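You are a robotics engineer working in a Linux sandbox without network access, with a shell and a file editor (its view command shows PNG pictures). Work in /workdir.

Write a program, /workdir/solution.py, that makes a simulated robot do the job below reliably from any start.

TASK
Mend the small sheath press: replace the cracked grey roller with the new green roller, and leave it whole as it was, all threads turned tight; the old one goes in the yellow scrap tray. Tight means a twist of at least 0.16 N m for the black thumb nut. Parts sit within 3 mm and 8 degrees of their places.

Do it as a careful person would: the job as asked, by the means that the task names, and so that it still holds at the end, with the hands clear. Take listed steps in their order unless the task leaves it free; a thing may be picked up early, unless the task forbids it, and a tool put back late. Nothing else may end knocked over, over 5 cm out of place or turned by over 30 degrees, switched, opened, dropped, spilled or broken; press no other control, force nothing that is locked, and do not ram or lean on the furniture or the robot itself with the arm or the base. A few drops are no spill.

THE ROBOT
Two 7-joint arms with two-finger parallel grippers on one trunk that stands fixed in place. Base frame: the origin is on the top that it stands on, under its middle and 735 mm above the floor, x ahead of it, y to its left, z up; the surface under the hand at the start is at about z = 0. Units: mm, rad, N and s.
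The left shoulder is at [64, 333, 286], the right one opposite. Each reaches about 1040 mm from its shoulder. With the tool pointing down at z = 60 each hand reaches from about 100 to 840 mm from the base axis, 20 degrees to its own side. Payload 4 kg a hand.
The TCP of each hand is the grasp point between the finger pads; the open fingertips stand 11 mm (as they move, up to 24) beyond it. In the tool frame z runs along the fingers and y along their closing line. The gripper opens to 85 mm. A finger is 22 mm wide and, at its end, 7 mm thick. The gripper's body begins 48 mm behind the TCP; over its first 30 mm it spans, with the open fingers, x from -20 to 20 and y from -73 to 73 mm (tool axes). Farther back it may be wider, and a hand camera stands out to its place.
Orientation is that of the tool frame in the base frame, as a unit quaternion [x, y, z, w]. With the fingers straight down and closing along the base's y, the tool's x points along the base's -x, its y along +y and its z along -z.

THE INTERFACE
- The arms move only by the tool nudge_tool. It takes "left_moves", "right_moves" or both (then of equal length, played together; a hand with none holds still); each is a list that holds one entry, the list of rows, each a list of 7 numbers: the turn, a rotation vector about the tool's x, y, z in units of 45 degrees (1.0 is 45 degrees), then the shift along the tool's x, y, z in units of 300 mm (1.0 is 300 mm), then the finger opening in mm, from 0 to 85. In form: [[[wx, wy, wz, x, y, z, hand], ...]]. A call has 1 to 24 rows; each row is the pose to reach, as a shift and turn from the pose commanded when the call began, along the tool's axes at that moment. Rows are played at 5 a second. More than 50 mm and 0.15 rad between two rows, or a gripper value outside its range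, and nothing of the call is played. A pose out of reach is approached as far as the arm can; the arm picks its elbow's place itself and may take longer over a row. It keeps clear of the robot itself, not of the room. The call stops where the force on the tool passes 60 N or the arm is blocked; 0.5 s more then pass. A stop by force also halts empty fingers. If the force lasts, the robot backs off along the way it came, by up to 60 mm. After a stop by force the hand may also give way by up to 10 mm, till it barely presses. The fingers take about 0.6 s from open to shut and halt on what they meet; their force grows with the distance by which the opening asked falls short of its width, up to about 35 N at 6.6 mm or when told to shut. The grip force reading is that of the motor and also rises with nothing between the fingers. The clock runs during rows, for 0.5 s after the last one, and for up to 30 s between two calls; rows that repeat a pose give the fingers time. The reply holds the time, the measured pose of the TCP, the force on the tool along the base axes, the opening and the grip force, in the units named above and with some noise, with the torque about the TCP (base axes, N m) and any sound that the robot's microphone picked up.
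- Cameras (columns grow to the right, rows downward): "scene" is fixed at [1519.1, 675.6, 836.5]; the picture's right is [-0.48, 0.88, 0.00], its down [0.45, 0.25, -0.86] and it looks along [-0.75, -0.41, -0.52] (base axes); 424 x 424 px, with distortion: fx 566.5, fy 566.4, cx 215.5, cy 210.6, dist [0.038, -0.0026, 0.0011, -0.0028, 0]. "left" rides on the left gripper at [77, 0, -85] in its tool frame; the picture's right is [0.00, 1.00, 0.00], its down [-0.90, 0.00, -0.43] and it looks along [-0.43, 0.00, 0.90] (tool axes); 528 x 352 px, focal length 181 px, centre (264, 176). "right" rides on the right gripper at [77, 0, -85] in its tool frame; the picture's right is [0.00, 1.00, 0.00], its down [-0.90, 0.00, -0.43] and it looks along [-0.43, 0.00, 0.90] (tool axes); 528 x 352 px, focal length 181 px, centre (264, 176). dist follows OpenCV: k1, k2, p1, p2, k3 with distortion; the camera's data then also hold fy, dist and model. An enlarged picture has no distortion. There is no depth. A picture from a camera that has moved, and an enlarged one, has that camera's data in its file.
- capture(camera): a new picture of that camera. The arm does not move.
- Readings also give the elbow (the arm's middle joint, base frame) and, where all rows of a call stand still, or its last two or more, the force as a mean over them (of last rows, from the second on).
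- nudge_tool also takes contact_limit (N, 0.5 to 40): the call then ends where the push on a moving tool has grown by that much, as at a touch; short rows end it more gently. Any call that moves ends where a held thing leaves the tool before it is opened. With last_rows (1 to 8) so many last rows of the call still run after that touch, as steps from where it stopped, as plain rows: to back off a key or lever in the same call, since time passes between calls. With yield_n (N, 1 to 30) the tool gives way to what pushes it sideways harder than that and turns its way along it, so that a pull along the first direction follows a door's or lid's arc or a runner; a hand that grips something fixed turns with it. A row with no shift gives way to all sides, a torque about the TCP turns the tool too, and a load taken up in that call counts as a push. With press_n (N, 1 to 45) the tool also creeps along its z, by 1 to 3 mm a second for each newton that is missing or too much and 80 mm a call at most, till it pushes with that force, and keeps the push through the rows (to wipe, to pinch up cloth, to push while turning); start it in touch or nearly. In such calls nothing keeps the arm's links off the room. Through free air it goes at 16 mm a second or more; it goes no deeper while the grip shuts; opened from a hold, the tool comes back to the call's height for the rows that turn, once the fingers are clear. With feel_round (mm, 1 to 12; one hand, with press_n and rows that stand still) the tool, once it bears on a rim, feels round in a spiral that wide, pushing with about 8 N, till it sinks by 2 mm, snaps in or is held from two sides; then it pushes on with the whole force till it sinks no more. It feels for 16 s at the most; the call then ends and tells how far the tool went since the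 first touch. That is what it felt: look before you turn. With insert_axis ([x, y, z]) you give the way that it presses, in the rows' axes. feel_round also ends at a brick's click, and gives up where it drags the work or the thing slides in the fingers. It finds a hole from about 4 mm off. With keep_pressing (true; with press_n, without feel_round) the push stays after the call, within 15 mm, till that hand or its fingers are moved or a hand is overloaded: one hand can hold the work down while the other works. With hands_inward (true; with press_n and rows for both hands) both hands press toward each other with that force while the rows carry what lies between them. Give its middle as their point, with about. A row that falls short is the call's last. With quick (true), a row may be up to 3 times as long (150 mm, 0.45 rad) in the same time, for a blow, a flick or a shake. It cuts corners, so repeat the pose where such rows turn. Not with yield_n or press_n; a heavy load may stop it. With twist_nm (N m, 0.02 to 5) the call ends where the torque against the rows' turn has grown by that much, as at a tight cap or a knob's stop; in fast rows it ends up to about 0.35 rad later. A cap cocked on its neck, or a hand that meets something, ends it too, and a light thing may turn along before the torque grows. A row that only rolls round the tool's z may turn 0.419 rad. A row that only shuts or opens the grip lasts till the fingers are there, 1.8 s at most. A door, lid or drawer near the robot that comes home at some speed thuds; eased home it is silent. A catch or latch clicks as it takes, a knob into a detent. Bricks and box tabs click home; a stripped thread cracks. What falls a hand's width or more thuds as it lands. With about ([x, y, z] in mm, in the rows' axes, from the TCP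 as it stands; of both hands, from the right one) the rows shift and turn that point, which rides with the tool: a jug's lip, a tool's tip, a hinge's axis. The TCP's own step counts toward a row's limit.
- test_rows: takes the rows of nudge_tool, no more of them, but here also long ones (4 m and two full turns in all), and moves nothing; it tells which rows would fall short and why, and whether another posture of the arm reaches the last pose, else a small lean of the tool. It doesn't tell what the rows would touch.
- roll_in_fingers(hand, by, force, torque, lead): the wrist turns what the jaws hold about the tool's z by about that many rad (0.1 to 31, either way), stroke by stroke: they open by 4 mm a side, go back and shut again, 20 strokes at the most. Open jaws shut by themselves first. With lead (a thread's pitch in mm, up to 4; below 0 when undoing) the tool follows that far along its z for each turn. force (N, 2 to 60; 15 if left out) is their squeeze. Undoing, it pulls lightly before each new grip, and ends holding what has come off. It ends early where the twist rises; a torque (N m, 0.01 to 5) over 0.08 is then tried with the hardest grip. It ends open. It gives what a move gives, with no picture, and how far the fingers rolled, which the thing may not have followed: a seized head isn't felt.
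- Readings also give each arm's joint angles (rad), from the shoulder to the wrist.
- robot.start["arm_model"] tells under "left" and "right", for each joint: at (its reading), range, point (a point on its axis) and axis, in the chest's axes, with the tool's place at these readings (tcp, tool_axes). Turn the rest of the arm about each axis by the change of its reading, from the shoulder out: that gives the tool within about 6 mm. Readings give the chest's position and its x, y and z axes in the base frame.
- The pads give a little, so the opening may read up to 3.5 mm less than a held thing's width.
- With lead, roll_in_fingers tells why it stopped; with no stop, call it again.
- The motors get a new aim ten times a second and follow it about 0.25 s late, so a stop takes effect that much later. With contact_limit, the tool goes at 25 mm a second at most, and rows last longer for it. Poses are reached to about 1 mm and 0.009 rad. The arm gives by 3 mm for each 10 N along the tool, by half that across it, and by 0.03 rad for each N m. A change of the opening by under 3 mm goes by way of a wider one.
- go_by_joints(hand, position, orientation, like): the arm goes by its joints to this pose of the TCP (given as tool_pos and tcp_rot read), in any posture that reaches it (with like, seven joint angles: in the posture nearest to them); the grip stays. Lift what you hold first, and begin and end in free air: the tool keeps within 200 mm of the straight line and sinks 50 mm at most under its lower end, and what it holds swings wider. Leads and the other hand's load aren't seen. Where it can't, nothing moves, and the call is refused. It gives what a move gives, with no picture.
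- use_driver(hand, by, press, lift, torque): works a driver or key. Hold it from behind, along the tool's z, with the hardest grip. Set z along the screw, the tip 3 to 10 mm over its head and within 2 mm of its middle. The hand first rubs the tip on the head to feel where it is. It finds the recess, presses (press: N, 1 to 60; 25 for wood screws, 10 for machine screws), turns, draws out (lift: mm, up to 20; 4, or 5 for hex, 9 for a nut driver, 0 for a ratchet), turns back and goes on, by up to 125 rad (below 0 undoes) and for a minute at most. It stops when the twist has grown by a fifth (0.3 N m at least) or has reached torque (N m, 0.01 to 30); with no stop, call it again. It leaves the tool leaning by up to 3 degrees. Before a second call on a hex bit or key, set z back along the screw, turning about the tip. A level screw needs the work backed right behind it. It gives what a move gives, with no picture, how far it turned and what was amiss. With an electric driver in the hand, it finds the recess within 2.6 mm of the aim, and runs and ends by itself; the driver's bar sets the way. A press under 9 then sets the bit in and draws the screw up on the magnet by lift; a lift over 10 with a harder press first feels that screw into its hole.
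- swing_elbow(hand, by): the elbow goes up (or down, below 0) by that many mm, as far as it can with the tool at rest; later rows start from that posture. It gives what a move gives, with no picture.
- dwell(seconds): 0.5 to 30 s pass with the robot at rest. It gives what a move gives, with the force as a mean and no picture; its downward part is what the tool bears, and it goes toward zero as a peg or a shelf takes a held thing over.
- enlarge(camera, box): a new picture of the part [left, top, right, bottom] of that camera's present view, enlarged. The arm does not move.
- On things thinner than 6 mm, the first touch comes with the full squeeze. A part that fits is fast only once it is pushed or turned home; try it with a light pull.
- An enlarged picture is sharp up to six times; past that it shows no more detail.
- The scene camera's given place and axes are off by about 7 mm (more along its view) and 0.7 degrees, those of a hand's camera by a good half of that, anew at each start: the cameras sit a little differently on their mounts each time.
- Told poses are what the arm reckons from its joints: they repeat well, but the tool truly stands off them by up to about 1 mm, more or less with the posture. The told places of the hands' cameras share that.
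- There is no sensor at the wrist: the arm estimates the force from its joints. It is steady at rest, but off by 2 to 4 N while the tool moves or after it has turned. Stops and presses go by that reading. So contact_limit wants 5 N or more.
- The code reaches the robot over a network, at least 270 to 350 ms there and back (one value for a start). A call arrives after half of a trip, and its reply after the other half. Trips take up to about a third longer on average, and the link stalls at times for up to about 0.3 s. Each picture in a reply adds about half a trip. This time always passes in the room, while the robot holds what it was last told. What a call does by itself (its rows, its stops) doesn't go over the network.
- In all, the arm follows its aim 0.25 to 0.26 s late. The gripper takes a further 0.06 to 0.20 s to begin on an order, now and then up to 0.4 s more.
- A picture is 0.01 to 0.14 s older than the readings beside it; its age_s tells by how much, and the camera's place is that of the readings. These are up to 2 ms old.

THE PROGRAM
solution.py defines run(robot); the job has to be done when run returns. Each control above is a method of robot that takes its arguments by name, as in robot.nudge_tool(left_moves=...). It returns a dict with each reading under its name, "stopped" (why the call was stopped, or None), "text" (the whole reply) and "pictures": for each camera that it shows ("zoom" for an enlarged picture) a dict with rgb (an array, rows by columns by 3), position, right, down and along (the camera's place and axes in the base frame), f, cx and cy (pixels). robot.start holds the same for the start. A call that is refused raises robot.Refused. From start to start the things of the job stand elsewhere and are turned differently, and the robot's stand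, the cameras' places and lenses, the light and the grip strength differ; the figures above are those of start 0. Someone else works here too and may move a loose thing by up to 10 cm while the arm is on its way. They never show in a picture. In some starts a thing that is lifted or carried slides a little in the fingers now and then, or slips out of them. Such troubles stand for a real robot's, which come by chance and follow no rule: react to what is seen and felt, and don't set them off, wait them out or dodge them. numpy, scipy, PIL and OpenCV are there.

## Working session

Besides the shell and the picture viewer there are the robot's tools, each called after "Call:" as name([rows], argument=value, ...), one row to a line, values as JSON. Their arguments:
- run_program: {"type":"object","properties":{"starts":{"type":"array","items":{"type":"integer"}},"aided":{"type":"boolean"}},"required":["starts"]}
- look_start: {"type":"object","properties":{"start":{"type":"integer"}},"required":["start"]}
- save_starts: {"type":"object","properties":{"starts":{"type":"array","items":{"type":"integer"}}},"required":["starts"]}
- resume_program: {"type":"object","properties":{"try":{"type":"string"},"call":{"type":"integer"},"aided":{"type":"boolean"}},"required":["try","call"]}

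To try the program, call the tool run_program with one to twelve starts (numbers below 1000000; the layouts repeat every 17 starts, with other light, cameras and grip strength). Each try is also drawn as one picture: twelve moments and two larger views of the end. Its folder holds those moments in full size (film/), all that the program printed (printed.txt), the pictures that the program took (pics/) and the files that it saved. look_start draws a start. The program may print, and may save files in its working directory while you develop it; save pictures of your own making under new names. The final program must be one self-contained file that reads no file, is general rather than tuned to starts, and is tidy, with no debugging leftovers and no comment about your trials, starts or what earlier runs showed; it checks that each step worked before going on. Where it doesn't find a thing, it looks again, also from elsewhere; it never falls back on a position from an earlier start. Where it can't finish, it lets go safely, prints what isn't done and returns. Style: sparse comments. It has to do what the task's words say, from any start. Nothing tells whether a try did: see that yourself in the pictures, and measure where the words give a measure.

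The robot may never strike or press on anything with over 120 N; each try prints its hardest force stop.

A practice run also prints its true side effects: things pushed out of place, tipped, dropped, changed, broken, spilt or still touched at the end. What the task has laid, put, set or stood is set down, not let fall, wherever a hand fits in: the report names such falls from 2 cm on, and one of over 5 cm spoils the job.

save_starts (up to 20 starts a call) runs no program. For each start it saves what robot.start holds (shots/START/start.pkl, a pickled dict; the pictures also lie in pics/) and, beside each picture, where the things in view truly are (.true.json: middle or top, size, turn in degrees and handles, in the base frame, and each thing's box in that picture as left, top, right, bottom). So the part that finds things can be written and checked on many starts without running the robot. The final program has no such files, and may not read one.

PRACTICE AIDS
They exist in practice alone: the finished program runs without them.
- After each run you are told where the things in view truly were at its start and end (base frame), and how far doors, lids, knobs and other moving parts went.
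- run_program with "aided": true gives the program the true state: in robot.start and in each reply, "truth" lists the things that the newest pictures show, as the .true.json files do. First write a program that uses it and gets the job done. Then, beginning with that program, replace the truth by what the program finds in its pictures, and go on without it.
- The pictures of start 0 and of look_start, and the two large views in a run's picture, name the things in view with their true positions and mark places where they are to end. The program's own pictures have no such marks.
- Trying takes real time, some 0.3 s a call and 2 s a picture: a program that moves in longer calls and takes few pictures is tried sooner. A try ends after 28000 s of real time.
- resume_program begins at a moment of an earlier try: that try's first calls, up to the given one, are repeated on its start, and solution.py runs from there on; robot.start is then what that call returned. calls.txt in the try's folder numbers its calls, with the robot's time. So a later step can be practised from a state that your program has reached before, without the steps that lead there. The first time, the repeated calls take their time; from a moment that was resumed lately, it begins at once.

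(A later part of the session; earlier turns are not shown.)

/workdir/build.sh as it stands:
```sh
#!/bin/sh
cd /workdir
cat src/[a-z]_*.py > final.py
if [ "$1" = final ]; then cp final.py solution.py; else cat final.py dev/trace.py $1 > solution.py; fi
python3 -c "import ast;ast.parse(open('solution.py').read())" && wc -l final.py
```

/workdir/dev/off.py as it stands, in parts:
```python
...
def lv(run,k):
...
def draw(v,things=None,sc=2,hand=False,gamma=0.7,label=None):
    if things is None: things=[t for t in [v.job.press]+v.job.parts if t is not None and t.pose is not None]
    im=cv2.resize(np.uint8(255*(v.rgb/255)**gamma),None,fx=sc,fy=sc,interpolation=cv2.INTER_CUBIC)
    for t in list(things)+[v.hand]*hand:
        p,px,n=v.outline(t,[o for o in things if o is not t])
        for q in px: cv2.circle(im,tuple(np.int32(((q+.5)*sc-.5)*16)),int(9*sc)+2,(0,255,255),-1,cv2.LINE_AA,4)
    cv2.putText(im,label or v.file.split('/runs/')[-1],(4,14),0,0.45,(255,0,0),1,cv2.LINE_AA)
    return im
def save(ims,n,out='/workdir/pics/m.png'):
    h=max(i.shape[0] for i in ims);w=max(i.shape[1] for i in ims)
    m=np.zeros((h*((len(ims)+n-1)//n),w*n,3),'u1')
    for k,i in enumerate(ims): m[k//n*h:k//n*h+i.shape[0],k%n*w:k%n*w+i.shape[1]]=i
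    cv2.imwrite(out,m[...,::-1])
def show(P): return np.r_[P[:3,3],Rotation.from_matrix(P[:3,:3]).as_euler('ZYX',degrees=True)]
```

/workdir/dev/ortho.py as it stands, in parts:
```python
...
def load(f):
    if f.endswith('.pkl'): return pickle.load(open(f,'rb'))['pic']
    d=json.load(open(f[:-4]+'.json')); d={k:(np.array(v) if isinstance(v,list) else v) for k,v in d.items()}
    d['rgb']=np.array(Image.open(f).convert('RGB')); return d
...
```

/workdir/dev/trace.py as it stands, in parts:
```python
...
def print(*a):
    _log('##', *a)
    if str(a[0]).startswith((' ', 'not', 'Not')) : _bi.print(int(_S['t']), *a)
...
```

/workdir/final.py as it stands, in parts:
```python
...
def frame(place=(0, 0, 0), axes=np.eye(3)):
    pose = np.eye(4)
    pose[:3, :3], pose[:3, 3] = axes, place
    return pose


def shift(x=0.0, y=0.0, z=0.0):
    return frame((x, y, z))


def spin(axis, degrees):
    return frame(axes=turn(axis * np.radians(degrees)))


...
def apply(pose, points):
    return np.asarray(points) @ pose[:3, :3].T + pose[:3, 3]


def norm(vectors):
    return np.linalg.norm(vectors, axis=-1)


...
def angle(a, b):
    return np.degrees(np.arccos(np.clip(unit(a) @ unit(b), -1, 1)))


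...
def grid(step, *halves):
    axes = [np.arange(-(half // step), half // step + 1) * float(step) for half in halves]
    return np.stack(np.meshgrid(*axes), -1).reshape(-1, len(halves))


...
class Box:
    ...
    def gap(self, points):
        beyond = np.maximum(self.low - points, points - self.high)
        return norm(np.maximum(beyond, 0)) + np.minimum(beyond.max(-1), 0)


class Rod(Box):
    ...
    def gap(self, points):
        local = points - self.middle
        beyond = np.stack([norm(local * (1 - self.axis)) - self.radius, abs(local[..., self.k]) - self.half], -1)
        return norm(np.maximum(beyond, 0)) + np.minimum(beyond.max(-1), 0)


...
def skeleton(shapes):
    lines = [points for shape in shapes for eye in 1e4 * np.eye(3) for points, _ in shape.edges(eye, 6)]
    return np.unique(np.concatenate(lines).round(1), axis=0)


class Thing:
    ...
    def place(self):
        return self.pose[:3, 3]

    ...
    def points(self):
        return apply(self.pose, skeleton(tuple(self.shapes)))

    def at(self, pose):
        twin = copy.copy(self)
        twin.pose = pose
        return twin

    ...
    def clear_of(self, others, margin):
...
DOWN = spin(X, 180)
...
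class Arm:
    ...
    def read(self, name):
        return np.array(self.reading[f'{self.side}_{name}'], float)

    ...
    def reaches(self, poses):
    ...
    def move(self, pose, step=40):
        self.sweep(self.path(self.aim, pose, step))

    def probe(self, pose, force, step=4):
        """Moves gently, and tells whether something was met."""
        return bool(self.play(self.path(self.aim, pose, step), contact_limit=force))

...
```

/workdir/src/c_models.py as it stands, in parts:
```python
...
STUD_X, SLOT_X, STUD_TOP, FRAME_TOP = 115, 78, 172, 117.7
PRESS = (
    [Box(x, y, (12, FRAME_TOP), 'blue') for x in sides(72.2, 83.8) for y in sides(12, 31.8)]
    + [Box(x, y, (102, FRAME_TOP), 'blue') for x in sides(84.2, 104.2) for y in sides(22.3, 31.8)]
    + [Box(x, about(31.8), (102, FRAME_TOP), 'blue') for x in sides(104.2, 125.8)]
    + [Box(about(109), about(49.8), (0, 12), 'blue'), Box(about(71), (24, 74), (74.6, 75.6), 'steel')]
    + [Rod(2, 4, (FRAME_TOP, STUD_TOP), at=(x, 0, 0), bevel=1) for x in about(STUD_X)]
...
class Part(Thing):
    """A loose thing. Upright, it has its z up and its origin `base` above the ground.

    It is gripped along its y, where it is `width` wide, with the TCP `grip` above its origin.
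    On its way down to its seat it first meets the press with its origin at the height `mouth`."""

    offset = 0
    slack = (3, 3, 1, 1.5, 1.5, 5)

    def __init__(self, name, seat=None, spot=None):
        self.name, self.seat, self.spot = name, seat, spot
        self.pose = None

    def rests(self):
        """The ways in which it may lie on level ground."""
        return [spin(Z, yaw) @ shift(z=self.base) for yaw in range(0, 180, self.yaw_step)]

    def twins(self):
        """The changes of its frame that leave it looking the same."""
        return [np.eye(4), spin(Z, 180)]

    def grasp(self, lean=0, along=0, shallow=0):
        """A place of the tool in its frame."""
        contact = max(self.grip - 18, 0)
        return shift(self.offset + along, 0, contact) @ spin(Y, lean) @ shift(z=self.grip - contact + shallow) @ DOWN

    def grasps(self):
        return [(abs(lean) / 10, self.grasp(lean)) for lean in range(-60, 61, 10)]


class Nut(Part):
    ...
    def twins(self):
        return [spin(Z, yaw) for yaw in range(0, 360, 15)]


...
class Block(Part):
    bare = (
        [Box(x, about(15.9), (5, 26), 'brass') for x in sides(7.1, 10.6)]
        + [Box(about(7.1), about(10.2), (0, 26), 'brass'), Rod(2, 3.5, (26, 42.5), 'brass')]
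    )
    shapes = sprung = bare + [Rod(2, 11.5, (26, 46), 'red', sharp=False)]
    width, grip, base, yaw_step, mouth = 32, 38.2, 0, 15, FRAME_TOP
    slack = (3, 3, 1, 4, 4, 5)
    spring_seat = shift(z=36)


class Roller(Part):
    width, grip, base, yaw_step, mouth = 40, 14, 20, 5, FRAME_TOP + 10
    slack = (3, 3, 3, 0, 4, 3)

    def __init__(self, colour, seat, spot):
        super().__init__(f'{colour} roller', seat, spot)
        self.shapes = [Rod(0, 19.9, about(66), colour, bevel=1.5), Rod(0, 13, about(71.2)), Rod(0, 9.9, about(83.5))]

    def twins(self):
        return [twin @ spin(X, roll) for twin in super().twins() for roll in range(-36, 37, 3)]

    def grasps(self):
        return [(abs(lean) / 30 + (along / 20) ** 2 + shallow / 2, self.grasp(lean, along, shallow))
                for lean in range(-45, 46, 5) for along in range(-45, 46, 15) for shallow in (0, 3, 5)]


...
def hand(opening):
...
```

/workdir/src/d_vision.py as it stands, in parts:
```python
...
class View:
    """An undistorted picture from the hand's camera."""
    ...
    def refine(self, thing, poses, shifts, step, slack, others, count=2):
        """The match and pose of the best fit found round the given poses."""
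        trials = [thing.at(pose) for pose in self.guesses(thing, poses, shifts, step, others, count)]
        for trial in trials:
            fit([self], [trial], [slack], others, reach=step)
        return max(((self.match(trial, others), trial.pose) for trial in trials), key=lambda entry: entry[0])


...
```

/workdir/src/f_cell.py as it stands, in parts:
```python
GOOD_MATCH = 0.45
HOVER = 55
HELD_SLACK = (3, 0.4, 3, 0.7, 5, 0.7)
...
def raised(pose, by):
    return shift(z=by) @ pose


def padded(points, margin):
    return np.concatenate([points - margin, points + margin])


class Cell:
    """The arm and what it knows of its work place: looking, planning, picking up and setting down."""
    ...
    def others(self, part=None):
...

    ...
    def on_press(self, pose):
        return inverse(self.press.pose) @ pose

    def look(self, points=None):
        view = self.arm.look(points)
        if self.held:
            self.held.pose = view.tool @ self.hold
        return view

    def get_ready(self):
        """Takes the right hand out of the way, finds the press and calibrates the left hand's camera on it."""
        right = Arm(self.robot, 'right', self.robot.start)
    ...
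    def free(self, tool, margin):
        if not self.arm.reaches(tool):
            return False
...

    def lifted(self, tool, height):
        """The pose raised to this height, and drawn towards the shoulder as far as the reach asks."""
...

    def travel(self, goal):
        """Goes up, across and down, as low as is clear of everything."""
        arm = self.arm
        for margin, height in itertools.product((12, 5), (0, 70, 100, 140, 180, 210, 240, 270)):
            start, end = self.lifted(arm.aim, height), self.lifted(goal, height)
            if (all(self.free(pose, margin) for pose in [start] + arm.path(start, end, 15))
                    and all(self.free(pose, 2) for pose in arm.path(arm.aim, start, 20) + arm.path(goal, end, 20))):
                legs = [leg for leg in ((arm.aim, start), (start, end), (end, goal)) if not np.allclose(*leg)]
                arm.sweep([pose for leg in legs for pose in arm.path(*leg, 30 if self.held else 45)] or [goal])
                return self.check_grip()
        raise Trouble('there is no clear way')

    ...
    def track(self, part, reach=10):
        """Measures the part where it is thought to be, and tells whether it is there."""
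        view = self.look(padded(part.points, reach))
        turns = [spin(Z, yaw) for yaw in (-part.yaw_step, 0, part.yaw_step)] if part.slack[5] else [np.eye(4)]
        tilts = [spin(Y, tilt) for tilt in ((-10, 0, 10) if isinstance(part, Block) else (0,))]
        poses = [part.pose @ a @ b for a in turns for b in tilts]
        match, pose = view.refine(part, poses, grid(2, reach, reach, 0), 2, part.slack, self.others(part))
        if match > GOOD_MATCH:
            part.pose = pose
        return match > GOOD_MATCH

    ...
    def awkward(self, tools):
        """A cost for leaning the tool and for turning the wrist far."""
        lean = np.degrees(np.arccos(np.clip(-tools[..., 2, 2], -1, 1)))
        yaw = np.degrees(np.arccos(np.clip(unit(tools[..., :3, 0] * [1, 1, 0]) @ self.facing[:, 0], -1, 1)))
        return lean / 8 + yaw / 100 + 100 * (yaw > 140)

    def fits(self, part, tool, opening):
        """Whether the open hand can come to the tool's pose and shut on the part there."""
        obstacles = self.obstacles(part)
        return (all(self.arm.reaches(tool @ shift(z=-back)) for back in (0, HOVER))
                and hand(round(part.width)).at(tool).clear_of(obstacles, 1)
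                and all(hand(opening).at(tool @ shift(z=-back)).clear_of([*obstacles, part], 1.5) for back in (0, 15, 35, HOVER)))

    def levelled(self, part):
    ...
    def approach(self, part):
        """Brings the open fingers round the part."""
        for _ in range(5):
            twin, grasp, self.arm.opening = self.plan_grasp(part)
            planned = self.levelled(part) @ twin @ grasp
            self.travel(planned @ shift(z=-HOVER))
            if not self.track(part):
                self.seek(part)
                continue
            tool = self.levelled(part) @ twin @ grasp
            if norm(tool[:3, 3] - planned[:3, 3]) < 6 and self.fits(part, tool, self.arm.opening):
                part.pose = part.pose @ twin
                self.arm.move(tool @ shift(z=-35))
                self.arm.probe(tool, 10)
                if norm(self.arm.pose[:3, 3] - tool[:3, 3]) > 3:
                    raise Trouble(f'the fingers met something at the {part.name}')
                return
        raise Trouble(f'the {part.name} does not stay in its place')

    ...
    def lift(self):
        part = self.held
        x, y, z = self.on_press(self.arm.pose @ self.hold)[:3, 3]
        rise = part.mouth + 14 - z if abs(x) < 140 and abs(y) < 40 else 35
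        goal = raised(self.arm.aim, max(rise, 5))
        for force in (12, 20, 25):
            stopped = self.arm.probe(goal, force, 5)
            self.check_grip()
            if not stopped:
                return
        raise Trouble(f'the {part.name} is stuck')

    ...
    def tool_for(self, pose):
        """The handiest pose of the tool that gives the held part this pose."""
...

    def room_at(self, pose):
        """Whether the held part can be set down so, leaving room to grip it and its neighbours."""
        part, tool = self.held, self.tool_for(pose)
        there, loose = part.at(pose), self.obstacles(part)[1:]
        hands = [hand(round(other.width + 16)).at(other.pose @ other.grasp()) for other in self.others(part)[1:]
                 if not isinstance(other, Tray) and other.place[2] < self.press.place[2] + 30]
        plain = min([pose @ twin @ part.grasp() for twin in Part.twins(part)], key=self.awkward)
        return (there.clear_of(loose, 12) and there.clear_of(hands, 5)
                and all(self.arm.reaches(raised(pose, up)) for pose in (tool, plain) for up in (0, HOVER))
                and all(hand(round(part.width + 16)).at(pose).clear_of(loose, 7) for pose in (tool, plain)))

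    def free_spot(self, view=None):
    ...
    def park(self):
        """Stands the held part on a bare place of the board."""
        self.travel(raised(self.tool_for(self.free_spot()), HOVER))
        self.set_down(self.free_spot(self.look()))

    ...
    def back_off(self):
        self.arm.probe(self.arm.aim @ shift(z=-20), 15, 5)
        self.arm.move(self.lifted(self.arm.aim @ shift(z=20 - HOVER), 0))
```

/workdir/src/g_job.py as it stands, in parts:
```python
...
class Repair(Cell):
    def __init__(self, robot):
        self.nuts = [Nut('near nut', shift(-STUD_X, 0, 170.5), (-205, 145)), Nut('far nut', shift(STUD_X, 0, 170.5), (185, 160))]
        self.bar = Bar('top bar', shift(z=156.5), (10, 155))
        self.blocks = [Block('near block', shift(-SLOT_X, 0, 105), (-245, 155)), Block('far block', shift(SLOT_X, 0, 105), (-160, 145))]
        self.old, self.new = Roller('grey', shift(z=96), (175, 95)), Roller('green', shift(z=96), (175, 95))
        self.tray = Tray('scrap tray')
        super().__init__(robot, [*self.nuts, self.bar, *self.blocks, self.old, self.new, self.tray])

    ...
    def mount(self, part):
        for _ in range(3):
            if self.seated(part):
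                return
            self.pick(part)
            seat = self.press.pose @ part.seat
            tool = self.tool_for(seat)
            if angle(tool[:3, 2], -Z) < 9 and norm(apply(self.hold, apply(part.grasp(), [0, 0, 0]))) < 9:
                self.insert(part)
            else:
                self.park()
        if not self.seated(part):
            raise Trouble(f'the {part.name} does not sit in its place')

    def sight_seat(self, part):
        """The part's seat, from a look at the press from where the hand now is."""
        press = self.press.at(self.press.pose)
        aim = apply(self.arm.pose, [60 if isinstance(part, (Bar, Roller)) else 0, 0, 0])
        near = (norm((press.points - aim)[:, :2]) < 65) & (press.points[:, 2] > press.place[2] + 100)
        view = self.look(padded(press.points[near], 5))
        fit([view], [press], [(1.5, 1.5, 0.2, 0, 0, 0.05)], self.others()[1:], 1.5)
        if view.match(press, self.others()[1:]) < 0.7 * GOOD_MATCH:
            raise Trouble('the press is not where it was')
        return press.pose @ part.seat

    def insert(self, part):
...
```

View /workdir/runs/014_start9/film.png

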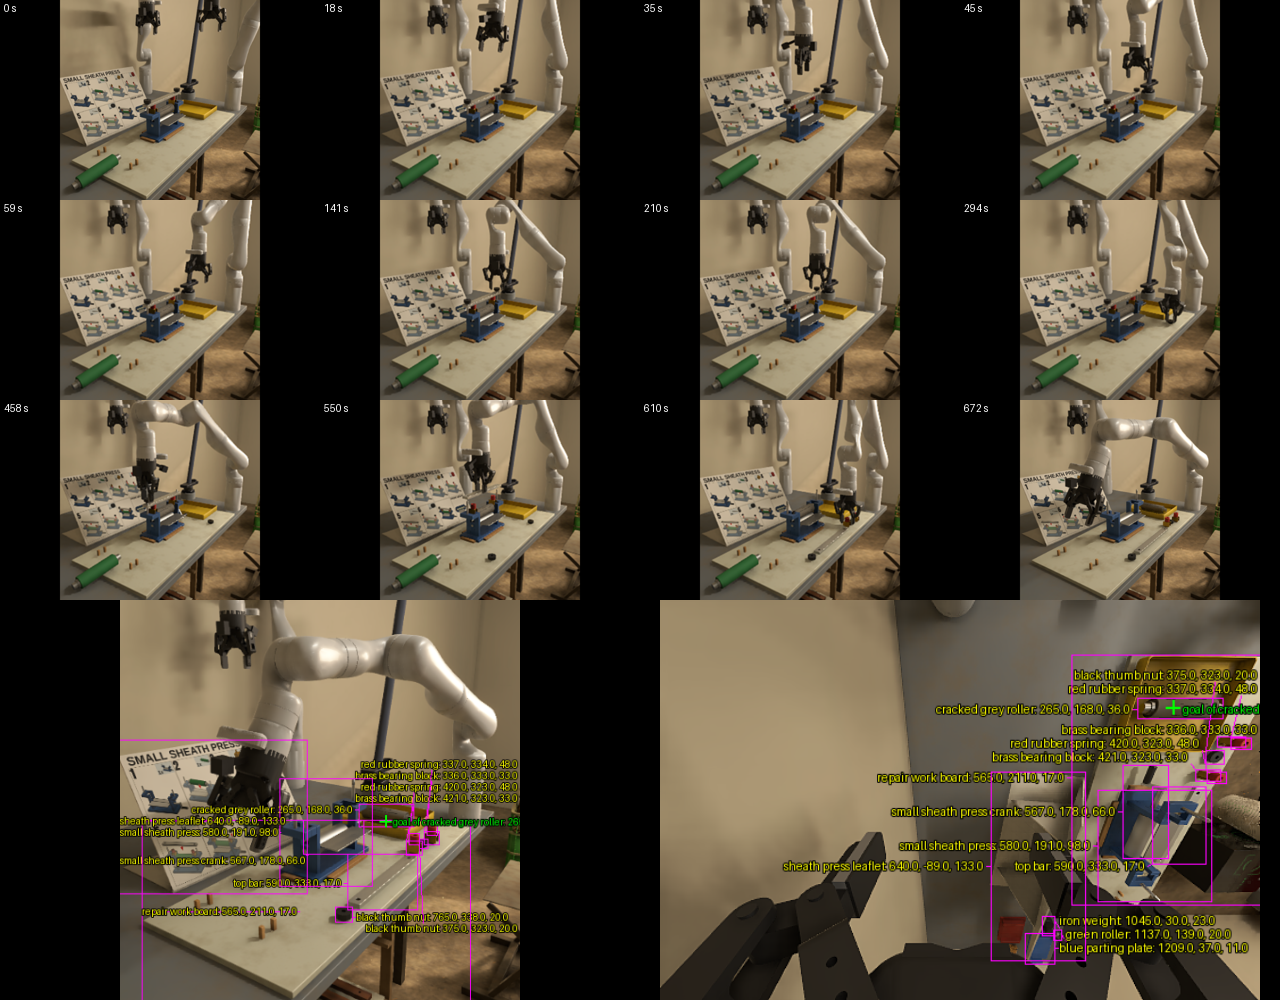

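```bash
cd /workdir && python3 - <<'EOF'
s=open('src/f_cell.py').read()
def rep(a,b,cnt=1):
    global s
    assert s.count(a)>=1,a
    s=s.replace(a,b)
rep('''def padded(''','''def hover(tool):
    return raised(tool @ shift(z=-35), HOVER - 35)


def padded(''')
rep("HOVER = 55","HOVER = 60")
rep("""        for margin, height in itertools.product((12, 5), (0, 70, 100, 140, 180, 210, 240, 270)):
""","""        lowest = 105 if norm((goal - arm.aim)[:2, 3]) > 30 else 0
        for margin, height in itertools.product((12, 5), (lowest, 140, 180, 210, 240, 270)):
""")
rep("""        tilts = [spin(Y, tilt) for tilt in ((-10, 0, 10) if isinstance(part, Block) else (0,))]
        poses = [part.pose @ a @ b for a in turns for b in tilts]
        match, pose = view.refine(part, poses, grid(2, reach, reach, 0), 2, part.slack, self.others(part))
""","""        poses = [part.pose @ turned @ spin(Y, tilt) for turned in turns for tilt in part.tilts]
        match, pose = view.refine(part, poses, grid(2, reach, reach, part.unevenness), 2, part.slack, self.others(part))
""")
rep("""        return (all(self.arm.reaches(tool @ shift(z=-back)) for back in (0, HOVER))
                and hand(round(part.width)).at(tool).clear_of(obstacles, 1)
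                and all(hand(opening).at(tool @ shift(z=-back)).clear_of([*obstacles, part], 1.5) for back in (0, 15, 35, HOVER)))
""","""        way = [tool, tool @ shift(z=-15), tool @ shift(z=-35), hover(tool)]
        return (self.arm.reaches(np.array([*way, raised(tool, 25)])).all()
                and hand(round(part.width)).at(tool).clear_of(obstacles, 1)
                and all(hand(opening).at(pose).clear_of([*obstacles, part], 1.5) for pose in way))
""")
rep("self.travel(planned @ shift(z=-HOVER))","self.travel(hover(planned))")
rep("""        goal = raised(self.arm.aim, max(rise, 5))
""","""        goal = self.lifted(raised(self.arm.aim, max(rise, 5)), 0)
""")
rep("""        plain = min([pose @ twin @ part.grasp() for twin in Part.twins(part)], key=self.awkward)
        return (there.clear_of(loose, 12) and there.clear_of(hands, 5)
                and all(self.arm.reaches(raised(pose, up)) for pose in (tool, plain) for up in (0, HOVER))
                and all(hand(round(part.width + 16)).at(pose).clear_of(loose, 7) for pose in (tool, plain)))
""","""        again = min([pose @ twin @ part.grasp(lean) for twin in Part.twins(part) for lean in part.leans],
                    key=lambda grasp: self.awkward(grasp) + 100 * ~self.arm.reaches(hover(grasp)))
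        return (there.clear_of(loose, 10) and there.clear_of(hands, 5)
                and all(self.arm.reaches(hover(grasp)) and self.arm.reaches(grasp) for grasp in (tool, again))
                and all(hand(round(part.width + 16)).at(grasp).clear_of(loose, 7) for grasp in (tool, again)))
""")
rep("self.travel(raised(self.tool_for(self.free_spot()), HOVER))","self.travel(hover(self.tool_for(self.free_spot())))")
rep("""        self.arm.probe(self.arm.aim @ shift(z=-20), 15, 5)
        self.arm.move(self.lifted(self.arm.aim @ shift(z=20 - HOVER), 0))
""","""        clear = self.lifted(hover(self.arm.aim), 0)
        self.arm.probe(self.arm.aim @ shift(z=-25), 15, 5)
        self.arm.move(clear)
""")
open('src/f_cell.py','w').write(s)

s=open('src/c_models.py').read()
rep("""    offset = 0
    slack =""","""    offset, unevenness, tilts, leans = 0, 0, (0,), (0,)
    slack =""")
rep("""    slack = (3, 3, 1, 4, 4, 5)
""","""    slack, tilts = (3, 3, 1, 4, 4, 5), (-10, 0, 10)
""")
rep("""    slack = (3, 3, 3, 0, 4, 3)
""","""    slack, unevenness, tilts, leans = (3, 3, 3, 0, 4, 3), 12, (-10, -5, 0, 5, 10), (-15, 0, 15)
""")
open('src/c_models.py','w').write(s)

s=open('src/g_job.py').read()
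rep("(-205, 145)), Nut('far nut', shift(STUD_X, 0, 170.5), (185, 160))]","(-275, 155)), Nut('far nut', shift(STUD_X, 0, 170.5), (-230, 155))]")
rep("(-245, 155)), Block('far block', shift(SLOT_X, 0, 105), (-160, 145))]","(-190, 150)), Block('far block', shift(SLOT_X, 0, 105), (-150, 150))]")
rep("(175, 95)","(235, 145)")
rep("""            tool = self.tool_for(seat)
            if angle(tool[:3, 2], -Z) < 9 and norm(apply(self.hold, apply(part.grasp(), [0, 0, 0]))) < 9:
                self.insert(part)
""","""            tool = self.tool_for(seat)
            if angle(tool[:3, 2], -Z) < part.most_lean and self.fits(part.at(seat), tool, round(part.width + 12)):
                self.insert(part)
""")
rep("""        aim = apply(self.arm.pose, [60 if isinstance(part, (Bar, Roller)) else 0, 0, 0])
        near = (norm((press.points - aim)[:, :2]) < 65) & (press.points[:, 2] > press.place[2] + 100)
        view = self.look(padded(press.points[near], 5))
""","""        x, _, z = skeleton(tuple(PRESS)).T
        side = part.seat[0, 3] or self.on_press(self.arm.pose)[0, 0]
        view = self.look(padded(press.points[(x * np.sign(side) > 70) & (z > 100)], 5))
""")
rep("""        if self.held:
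            self.lift()
            self.park()
        elif not self.free(self.arm.aim, 15):
""","""        if self.held:
            if not self.free(self.arm.aim, 12):
                self.lift()
            self.park()
        elif not self.free(self.arm.aim, 15):
""")
open('src/g_job.py','w').write(s)
s=open('src/c_models.py').read()
rep("offset, unevenness, tilts, leans = 0, 0, (0,), (0,)","offset, unevenness, tilts, leans, most_lean = 0, 0, (0,), (0,), 12")
rep("slack, unevenness, tilts, leans = (3, 3, 3, 0, 4, 3), 12, (-10, -5, 0, 5, 10), (-15, 0, 15)","slack = (3, 3, 3, 0, 4, 3)\n    unevenness, tilts, leans, most_lean = 12, (-10, -5, 0, 5, 10), (-15, 0, 15), 42")
open('src/c_models.py','w').write(s)
EOF
cat > dev/t1.py <<'EOF'
exec(open('/workdir/dev/off.py').read())
ims=[]
for run,k,P in (('014_start9',26,shift(974,196,20)@spin(Z,170)),('014_start9',159,shift(1137,139,20)@spin(Z,55)),('014_start0',154,shift(834,159,32)@spin(Z,170)),('014_start14',26,shift(945,182,32)@spin(Z,-80))):
    v=lv(run,k); j=v.job; j.look=lambda p=None:v
    j.new.pose=P; t=time.time()
    print(j.track(j.new,8), show(j.new.pose), v.match(j.new,[]), time.time()-t)
    ims.append(draw(v,sc=1.5))
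save(ims,2)
EOF
python3 dev/t1.py
```

```text
True [973.78 196.16  29.15 170.38  -9.63  -0.07] 0.8013492000209647 0.48677706718444824
True [1137.56  141.05   18.95   52.46   -0.09    0.1 ] 0.8106374939196874 0.5287773609161377
True [831.72 154.81  31.23 173.48  -0.15  -0.  ] 0.8832390888972024 0.4833338260650635
True [945.33 182.02  31.5  -78.27  -0.11  -0.09] 0.8476642633249419 0.5616555213928223
```

View /workdir/pics/m.png

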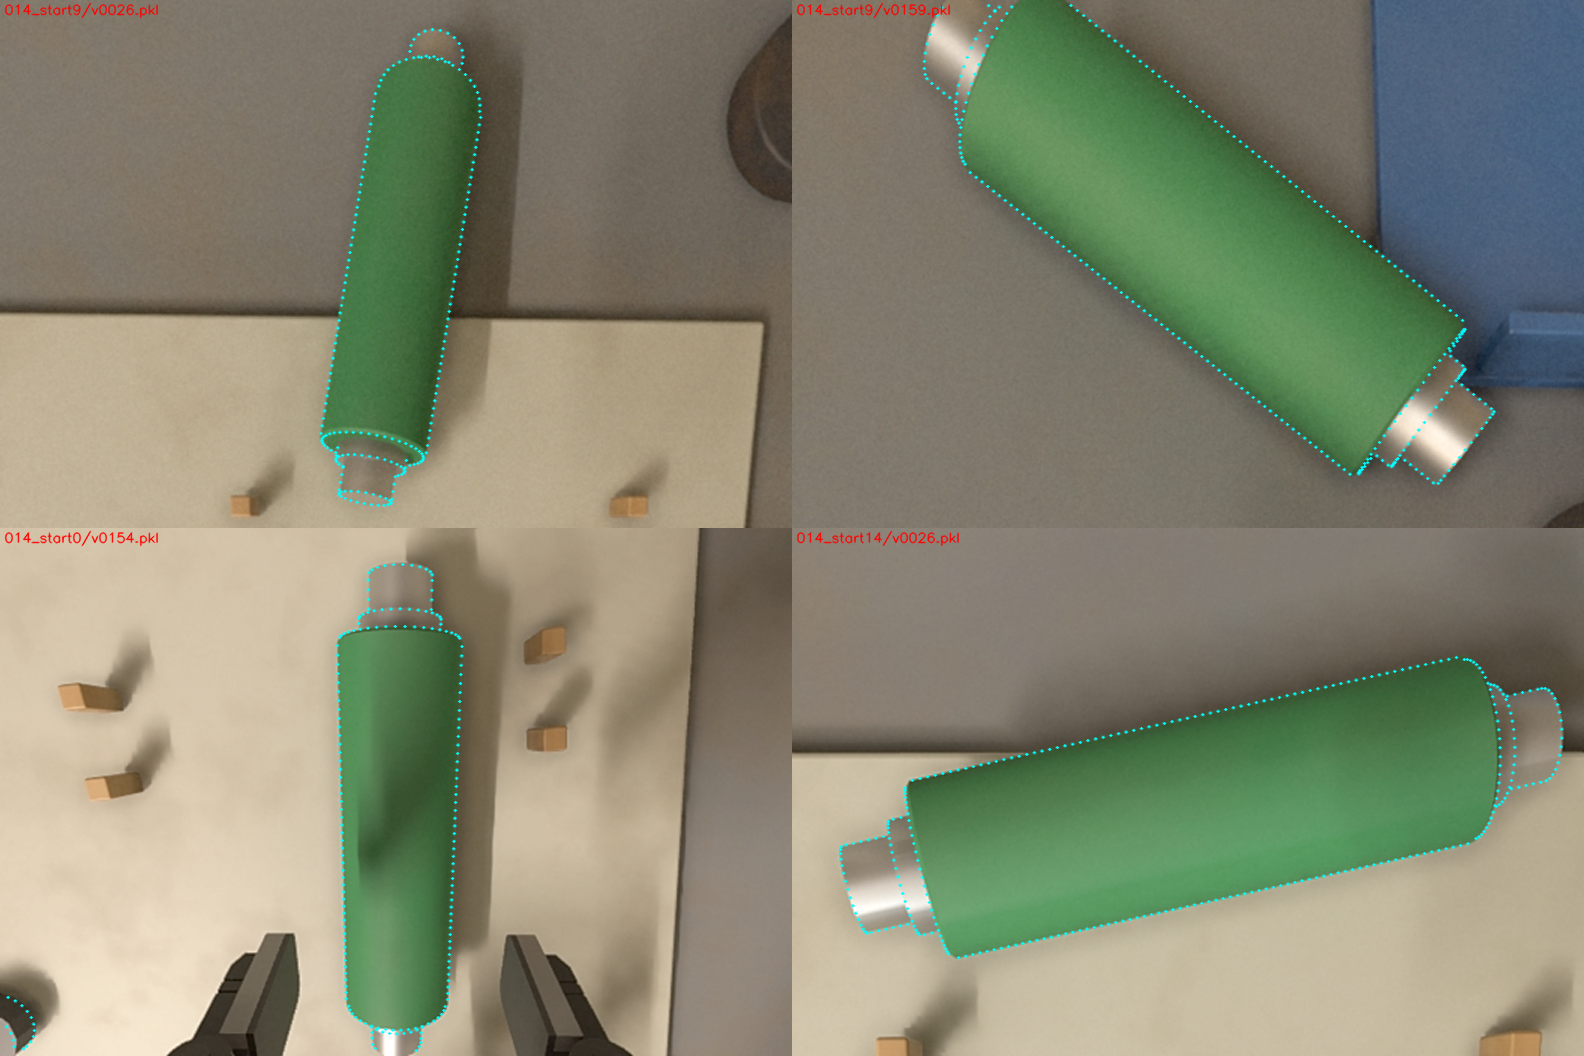

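```bash
cd /workdir && cat > dev/t1.py <<'EOF'
exec(open('/workdir/dev/off.py').read())
v=lv('014_start9',156); r=v.job.new.at(frame((973.8,196.2,30),Rotation.from_euler('ZYX',[170.4,-9.6,0],degrees=True).as_matrix()))
for dx,dz in ((0,0),(0,10),(0,20),(-20,0),(-20,20),(-40,20),(-40,40)):
    h=hand(56).at(shift(dx,0,dz)@v.tool)
    print(dx,dz,r.gap(h.points).min().round(1),h.gap(r.points).min().round(1))
EOF
python3 dev/t1.py
cat > mkresume.py <<'EOF'
# mkresume.py RUN PKL STEP  -> dev/resume.py
import sys,pickle,glob,numpy as np
run,k,step=sys.argv[1],int(sys.argv[2]),sys.argv[3]
d=pickle.load(open(glob.glob(f'/workdir/runs/{run}*/v{k:04d}.pkl')[0],'rb'))
am=pickle.load(open(sorted(glob.glob('/workdir/shots/*/start.pkl'))[0],'rb'))['arm_model']
L=lambda a: None if a is None else np.array(a).tolist()
import json
am=json.loads(json.dumps(am,default=L))
open('/workdir/dev/resume.py','w').write(f'''
_D={dict(mount=L(d['mount']),white=L(d['white']),press=L(d['press']),parts={n:L(p) for n,p in d['parts'].items()})!r}
_AM={am!r}
def _ready(self):
    self.robot.start.setdefault('arm_model',_AM)
    self.arm=Arm(self.robot,'left',self.robot.start)
    View.mount=np.array(_D['mount']); View.white=np.array(_D['white'])
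    self.press=Thing(PRESS,np.array(_D['press']))
    self.facing=(self.press.pose@DOWN)[:3,:3]
    for p in self.parts:
        if _D['parts'].get(p.name) is not None: p.pose=np.array(_D['parts'][p.name])
Cell.get_ready=_ready
_steps=Repair.steps
Repair.steps=lambda s: itertools.dropwhile(lambda e: e[0]!={step!r}, _steps(s))
''')
EOF
ls shots | head -3; ./lg 014_start9 655 662 | cut -c1-100; ./lg 014_start2 660 680 | cut -c1-100;  ./lg 014_start14 660 680 | cut -c1-100
```

```text
0 0 10.0 18.0
0 10 17.6 23.3
0 20 26.2 28.9
-20 0 10.3 10.8
-20 20 22.7 22.7
-40 20 23.8 24.8
-40 40 39.1 39.1
0
1
10
 655.1 148 nudge 4 {'cl': 8} [265.4 168.1 50.1 -89.4 -0.1 -0.2] F [-0.3, 2.2, -1.3] w 40.0 CONTACT
 656.3 149 nudge 1 [265.5 168.1 50.2 -89.4 -0.1 -0.2] F [0.3, 2.8, 1.1] w 52.9 
 657.9 150 nudge 4 {'cl': 15} [265.4 168.8 70.3 -89.4 -0.1 -0.2] F [-3.6, -2.0, 0.6] w 52.9 
 658.9 151 nudge 1 [265.5 168.4 105.2 -89.4 -0.1 -0.1] F [-1.8, -1.1, 0.2] w 52.9 
 658.9 track 152 grey roller 0.85 [265.2 168.2 36.3 -89.5 -0.1 -0.3] true [265.0, 168.0, 36.0] 90.0 
 661.0 153 nudge 3 [265.2 168.6 195.1 -89.4 -0.1 -0.2] F [-2.0, -0.8, 0.3] w 52.9 
 661.0 track 154 scrap tray 0.77 [264.9 169.3 11.5 0.1 0.1 0.4] true [265.0, 169.0, 27.0] 180.0 tilt
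 661.0 ## fitting the green roller
 661.0 plan [180. 0. -9.] [-9. 0. 10.7 -0. -40. -0.] 56 0.0
 660.8 155 nudge 5 {'cl': 15} [265.1 166.8 71.1 -89.8 0.2 0.5] F [-0.3, 0.2, -0.8] w 52.0 
 662.0 156 nudge 1 [265.5 166.9 106.8 -89.8 0.2 0.7] F [-0.3, 0.4, -0.2] w 52.0 
 662.0 track 157 grey roller 0.93 [266.3 168.7 36.8 -90. -0.2 0.5] true [265.0, 169.0, 36.0] 90.0 ti
 664.2 158 nudge 3 [264.8 167.2 196.2 -89.9 0.2 0.6] F [0.3, -0.6, -0.1] w 52.0 
 664.2 track 159 scrap tray 0.76 [265.8 169. 12.4 0.2 -0. 0.3] true [265.0, 168.0, 27.0] -180.0 tilt
 664.2 ## fitting the green roller
 664.2 plan [0. 0. -9.] [-22. 0. 12.1 0. -30. -0.] 56 0.0
 670.4 160 nudge 19 [905.6 142. 93.5 6.3 -29.9 -10.5] F [0.3, -1.3, 1.4] w 56.0 
 670.4 track 161 green roller 0.84 [954.1 132.9 32.4 1.1 0.2 0.] true [953.0, 132.0, 32.0] -179.0 ti
 672.2 162 nudge 1 [915.7 139.1 77. 6.3 -29.9 -10.5] F [-0.6, -1.0, 1.7] w 56.0 
 675.1 163 nudge 9 {'cl': 10} [931.7 135. 43.6 6.1 -29.6 -10.3] F [1.2, 0.1, -1.6] w 56.0 
 676.9 164 nudge 1 [931.5 133.8 44.8 6.3 -29.6 -10.7] F [-1.1, -1.4, -0.6] w 40.0 
 679.1 165 nudge 7 {'cl': 12} [927.2 135.9 61.5 6.3 -28.5 -10.1] F [-0.7, -0.5, -2.8] w 40.0 
 679.1 hold 167 green roller 0.83 [12.1 0.1 -21. 0.1 29.5 0.] true [948.0, 134.0, 49.0] -179.0 tilt 
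 679.1 ## there is no room for the green roller
 660.4 147 nudge 2 [264.7 167.9 56.7 -89.4 -0.3 0.2] F [-1.2, -0.3, -5.5] w 40.2 
 662.5 148 nudge 4 {'cl': 8} [265.9 167.1 50.6 -89.4 -0. 0.2] F [-0.2, -0.7, -3.7] w 40.2 CONTACT
 663.9 149 nudge 1 [265.3 167.7 50.8 -89.4 -0.5 -0.] F [-0.6, -0.1, -1.5] w 51.9 
 665.8 150 nudge 5 {'cl': 15} [264.8 167.7 70.3 -89.5 -0.5 -0.] F [1.5, -1.2, -0.6] w 51.9 
 666.8 151 nudge 1 [265.2 167.3 105.6 -89.5 -0.6 0.1] F [-0.3, -1.2, 0.3] w 51.9 
 666.8 track 152 grey roller 0.89 [265.9 168.1 36.5 -89.6 0. 0.1] true [266.0, 168.0, 36.0] 90.0 til
 669.0 153 nudge 3 [265.3 167.6 195.1 -89.4 -0.6 0.1] F [0.6, -0.6, 1.1] w 51.9 
 669.0 track 154 scrap tray 0.74 [265.1 169.4 12. 0.2 0.2 0.4] true [265.0, 168.0, 27.0] -180.0 tilt
 669.0 ## fitting the green roller
 669.0 plan [180. 0. 27.] [-4.9 0. 18.4 0. -15. -0.] 56 0.2
 675.6 155 nudge 21 [911.1 194.1 97.7 -85.3 -13.6 28.2] F [0.2, 1.3, 1.1] w 56.2 
 675.6 track 156 green roller 0.89 [945.5 182.2 32.1 101.7 0.1 0.] true [945.0, 182.0, 32.0] -78.0 t
 677.5 157 nudge 1 [919.6 190.3 78. -85.2 -13.6 27.8] F [0.5, -1.0, -0.6] w 56.2 
```

```bash
cd /workdir && python3 - <<'EOF'
s=open('src/f_cell.py').read()
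def rep(a,b,cnt=1):
    global s
    assert s.count(a)>=1,a
    s=s.replace(a,b)
rep("""        return lean / 8 + yaw / 100 + 100 * (yaw > 140)""","""        return lean / 8 + yaw / 100 + 100 * (yaw > 140) - tools[..., :3, 0] @ self.arm.aim[:3, 0] / 10""")
open('src/f_cell.py','w').write(s)
EOF
./build.sh
```

```text
1249 final.py
```

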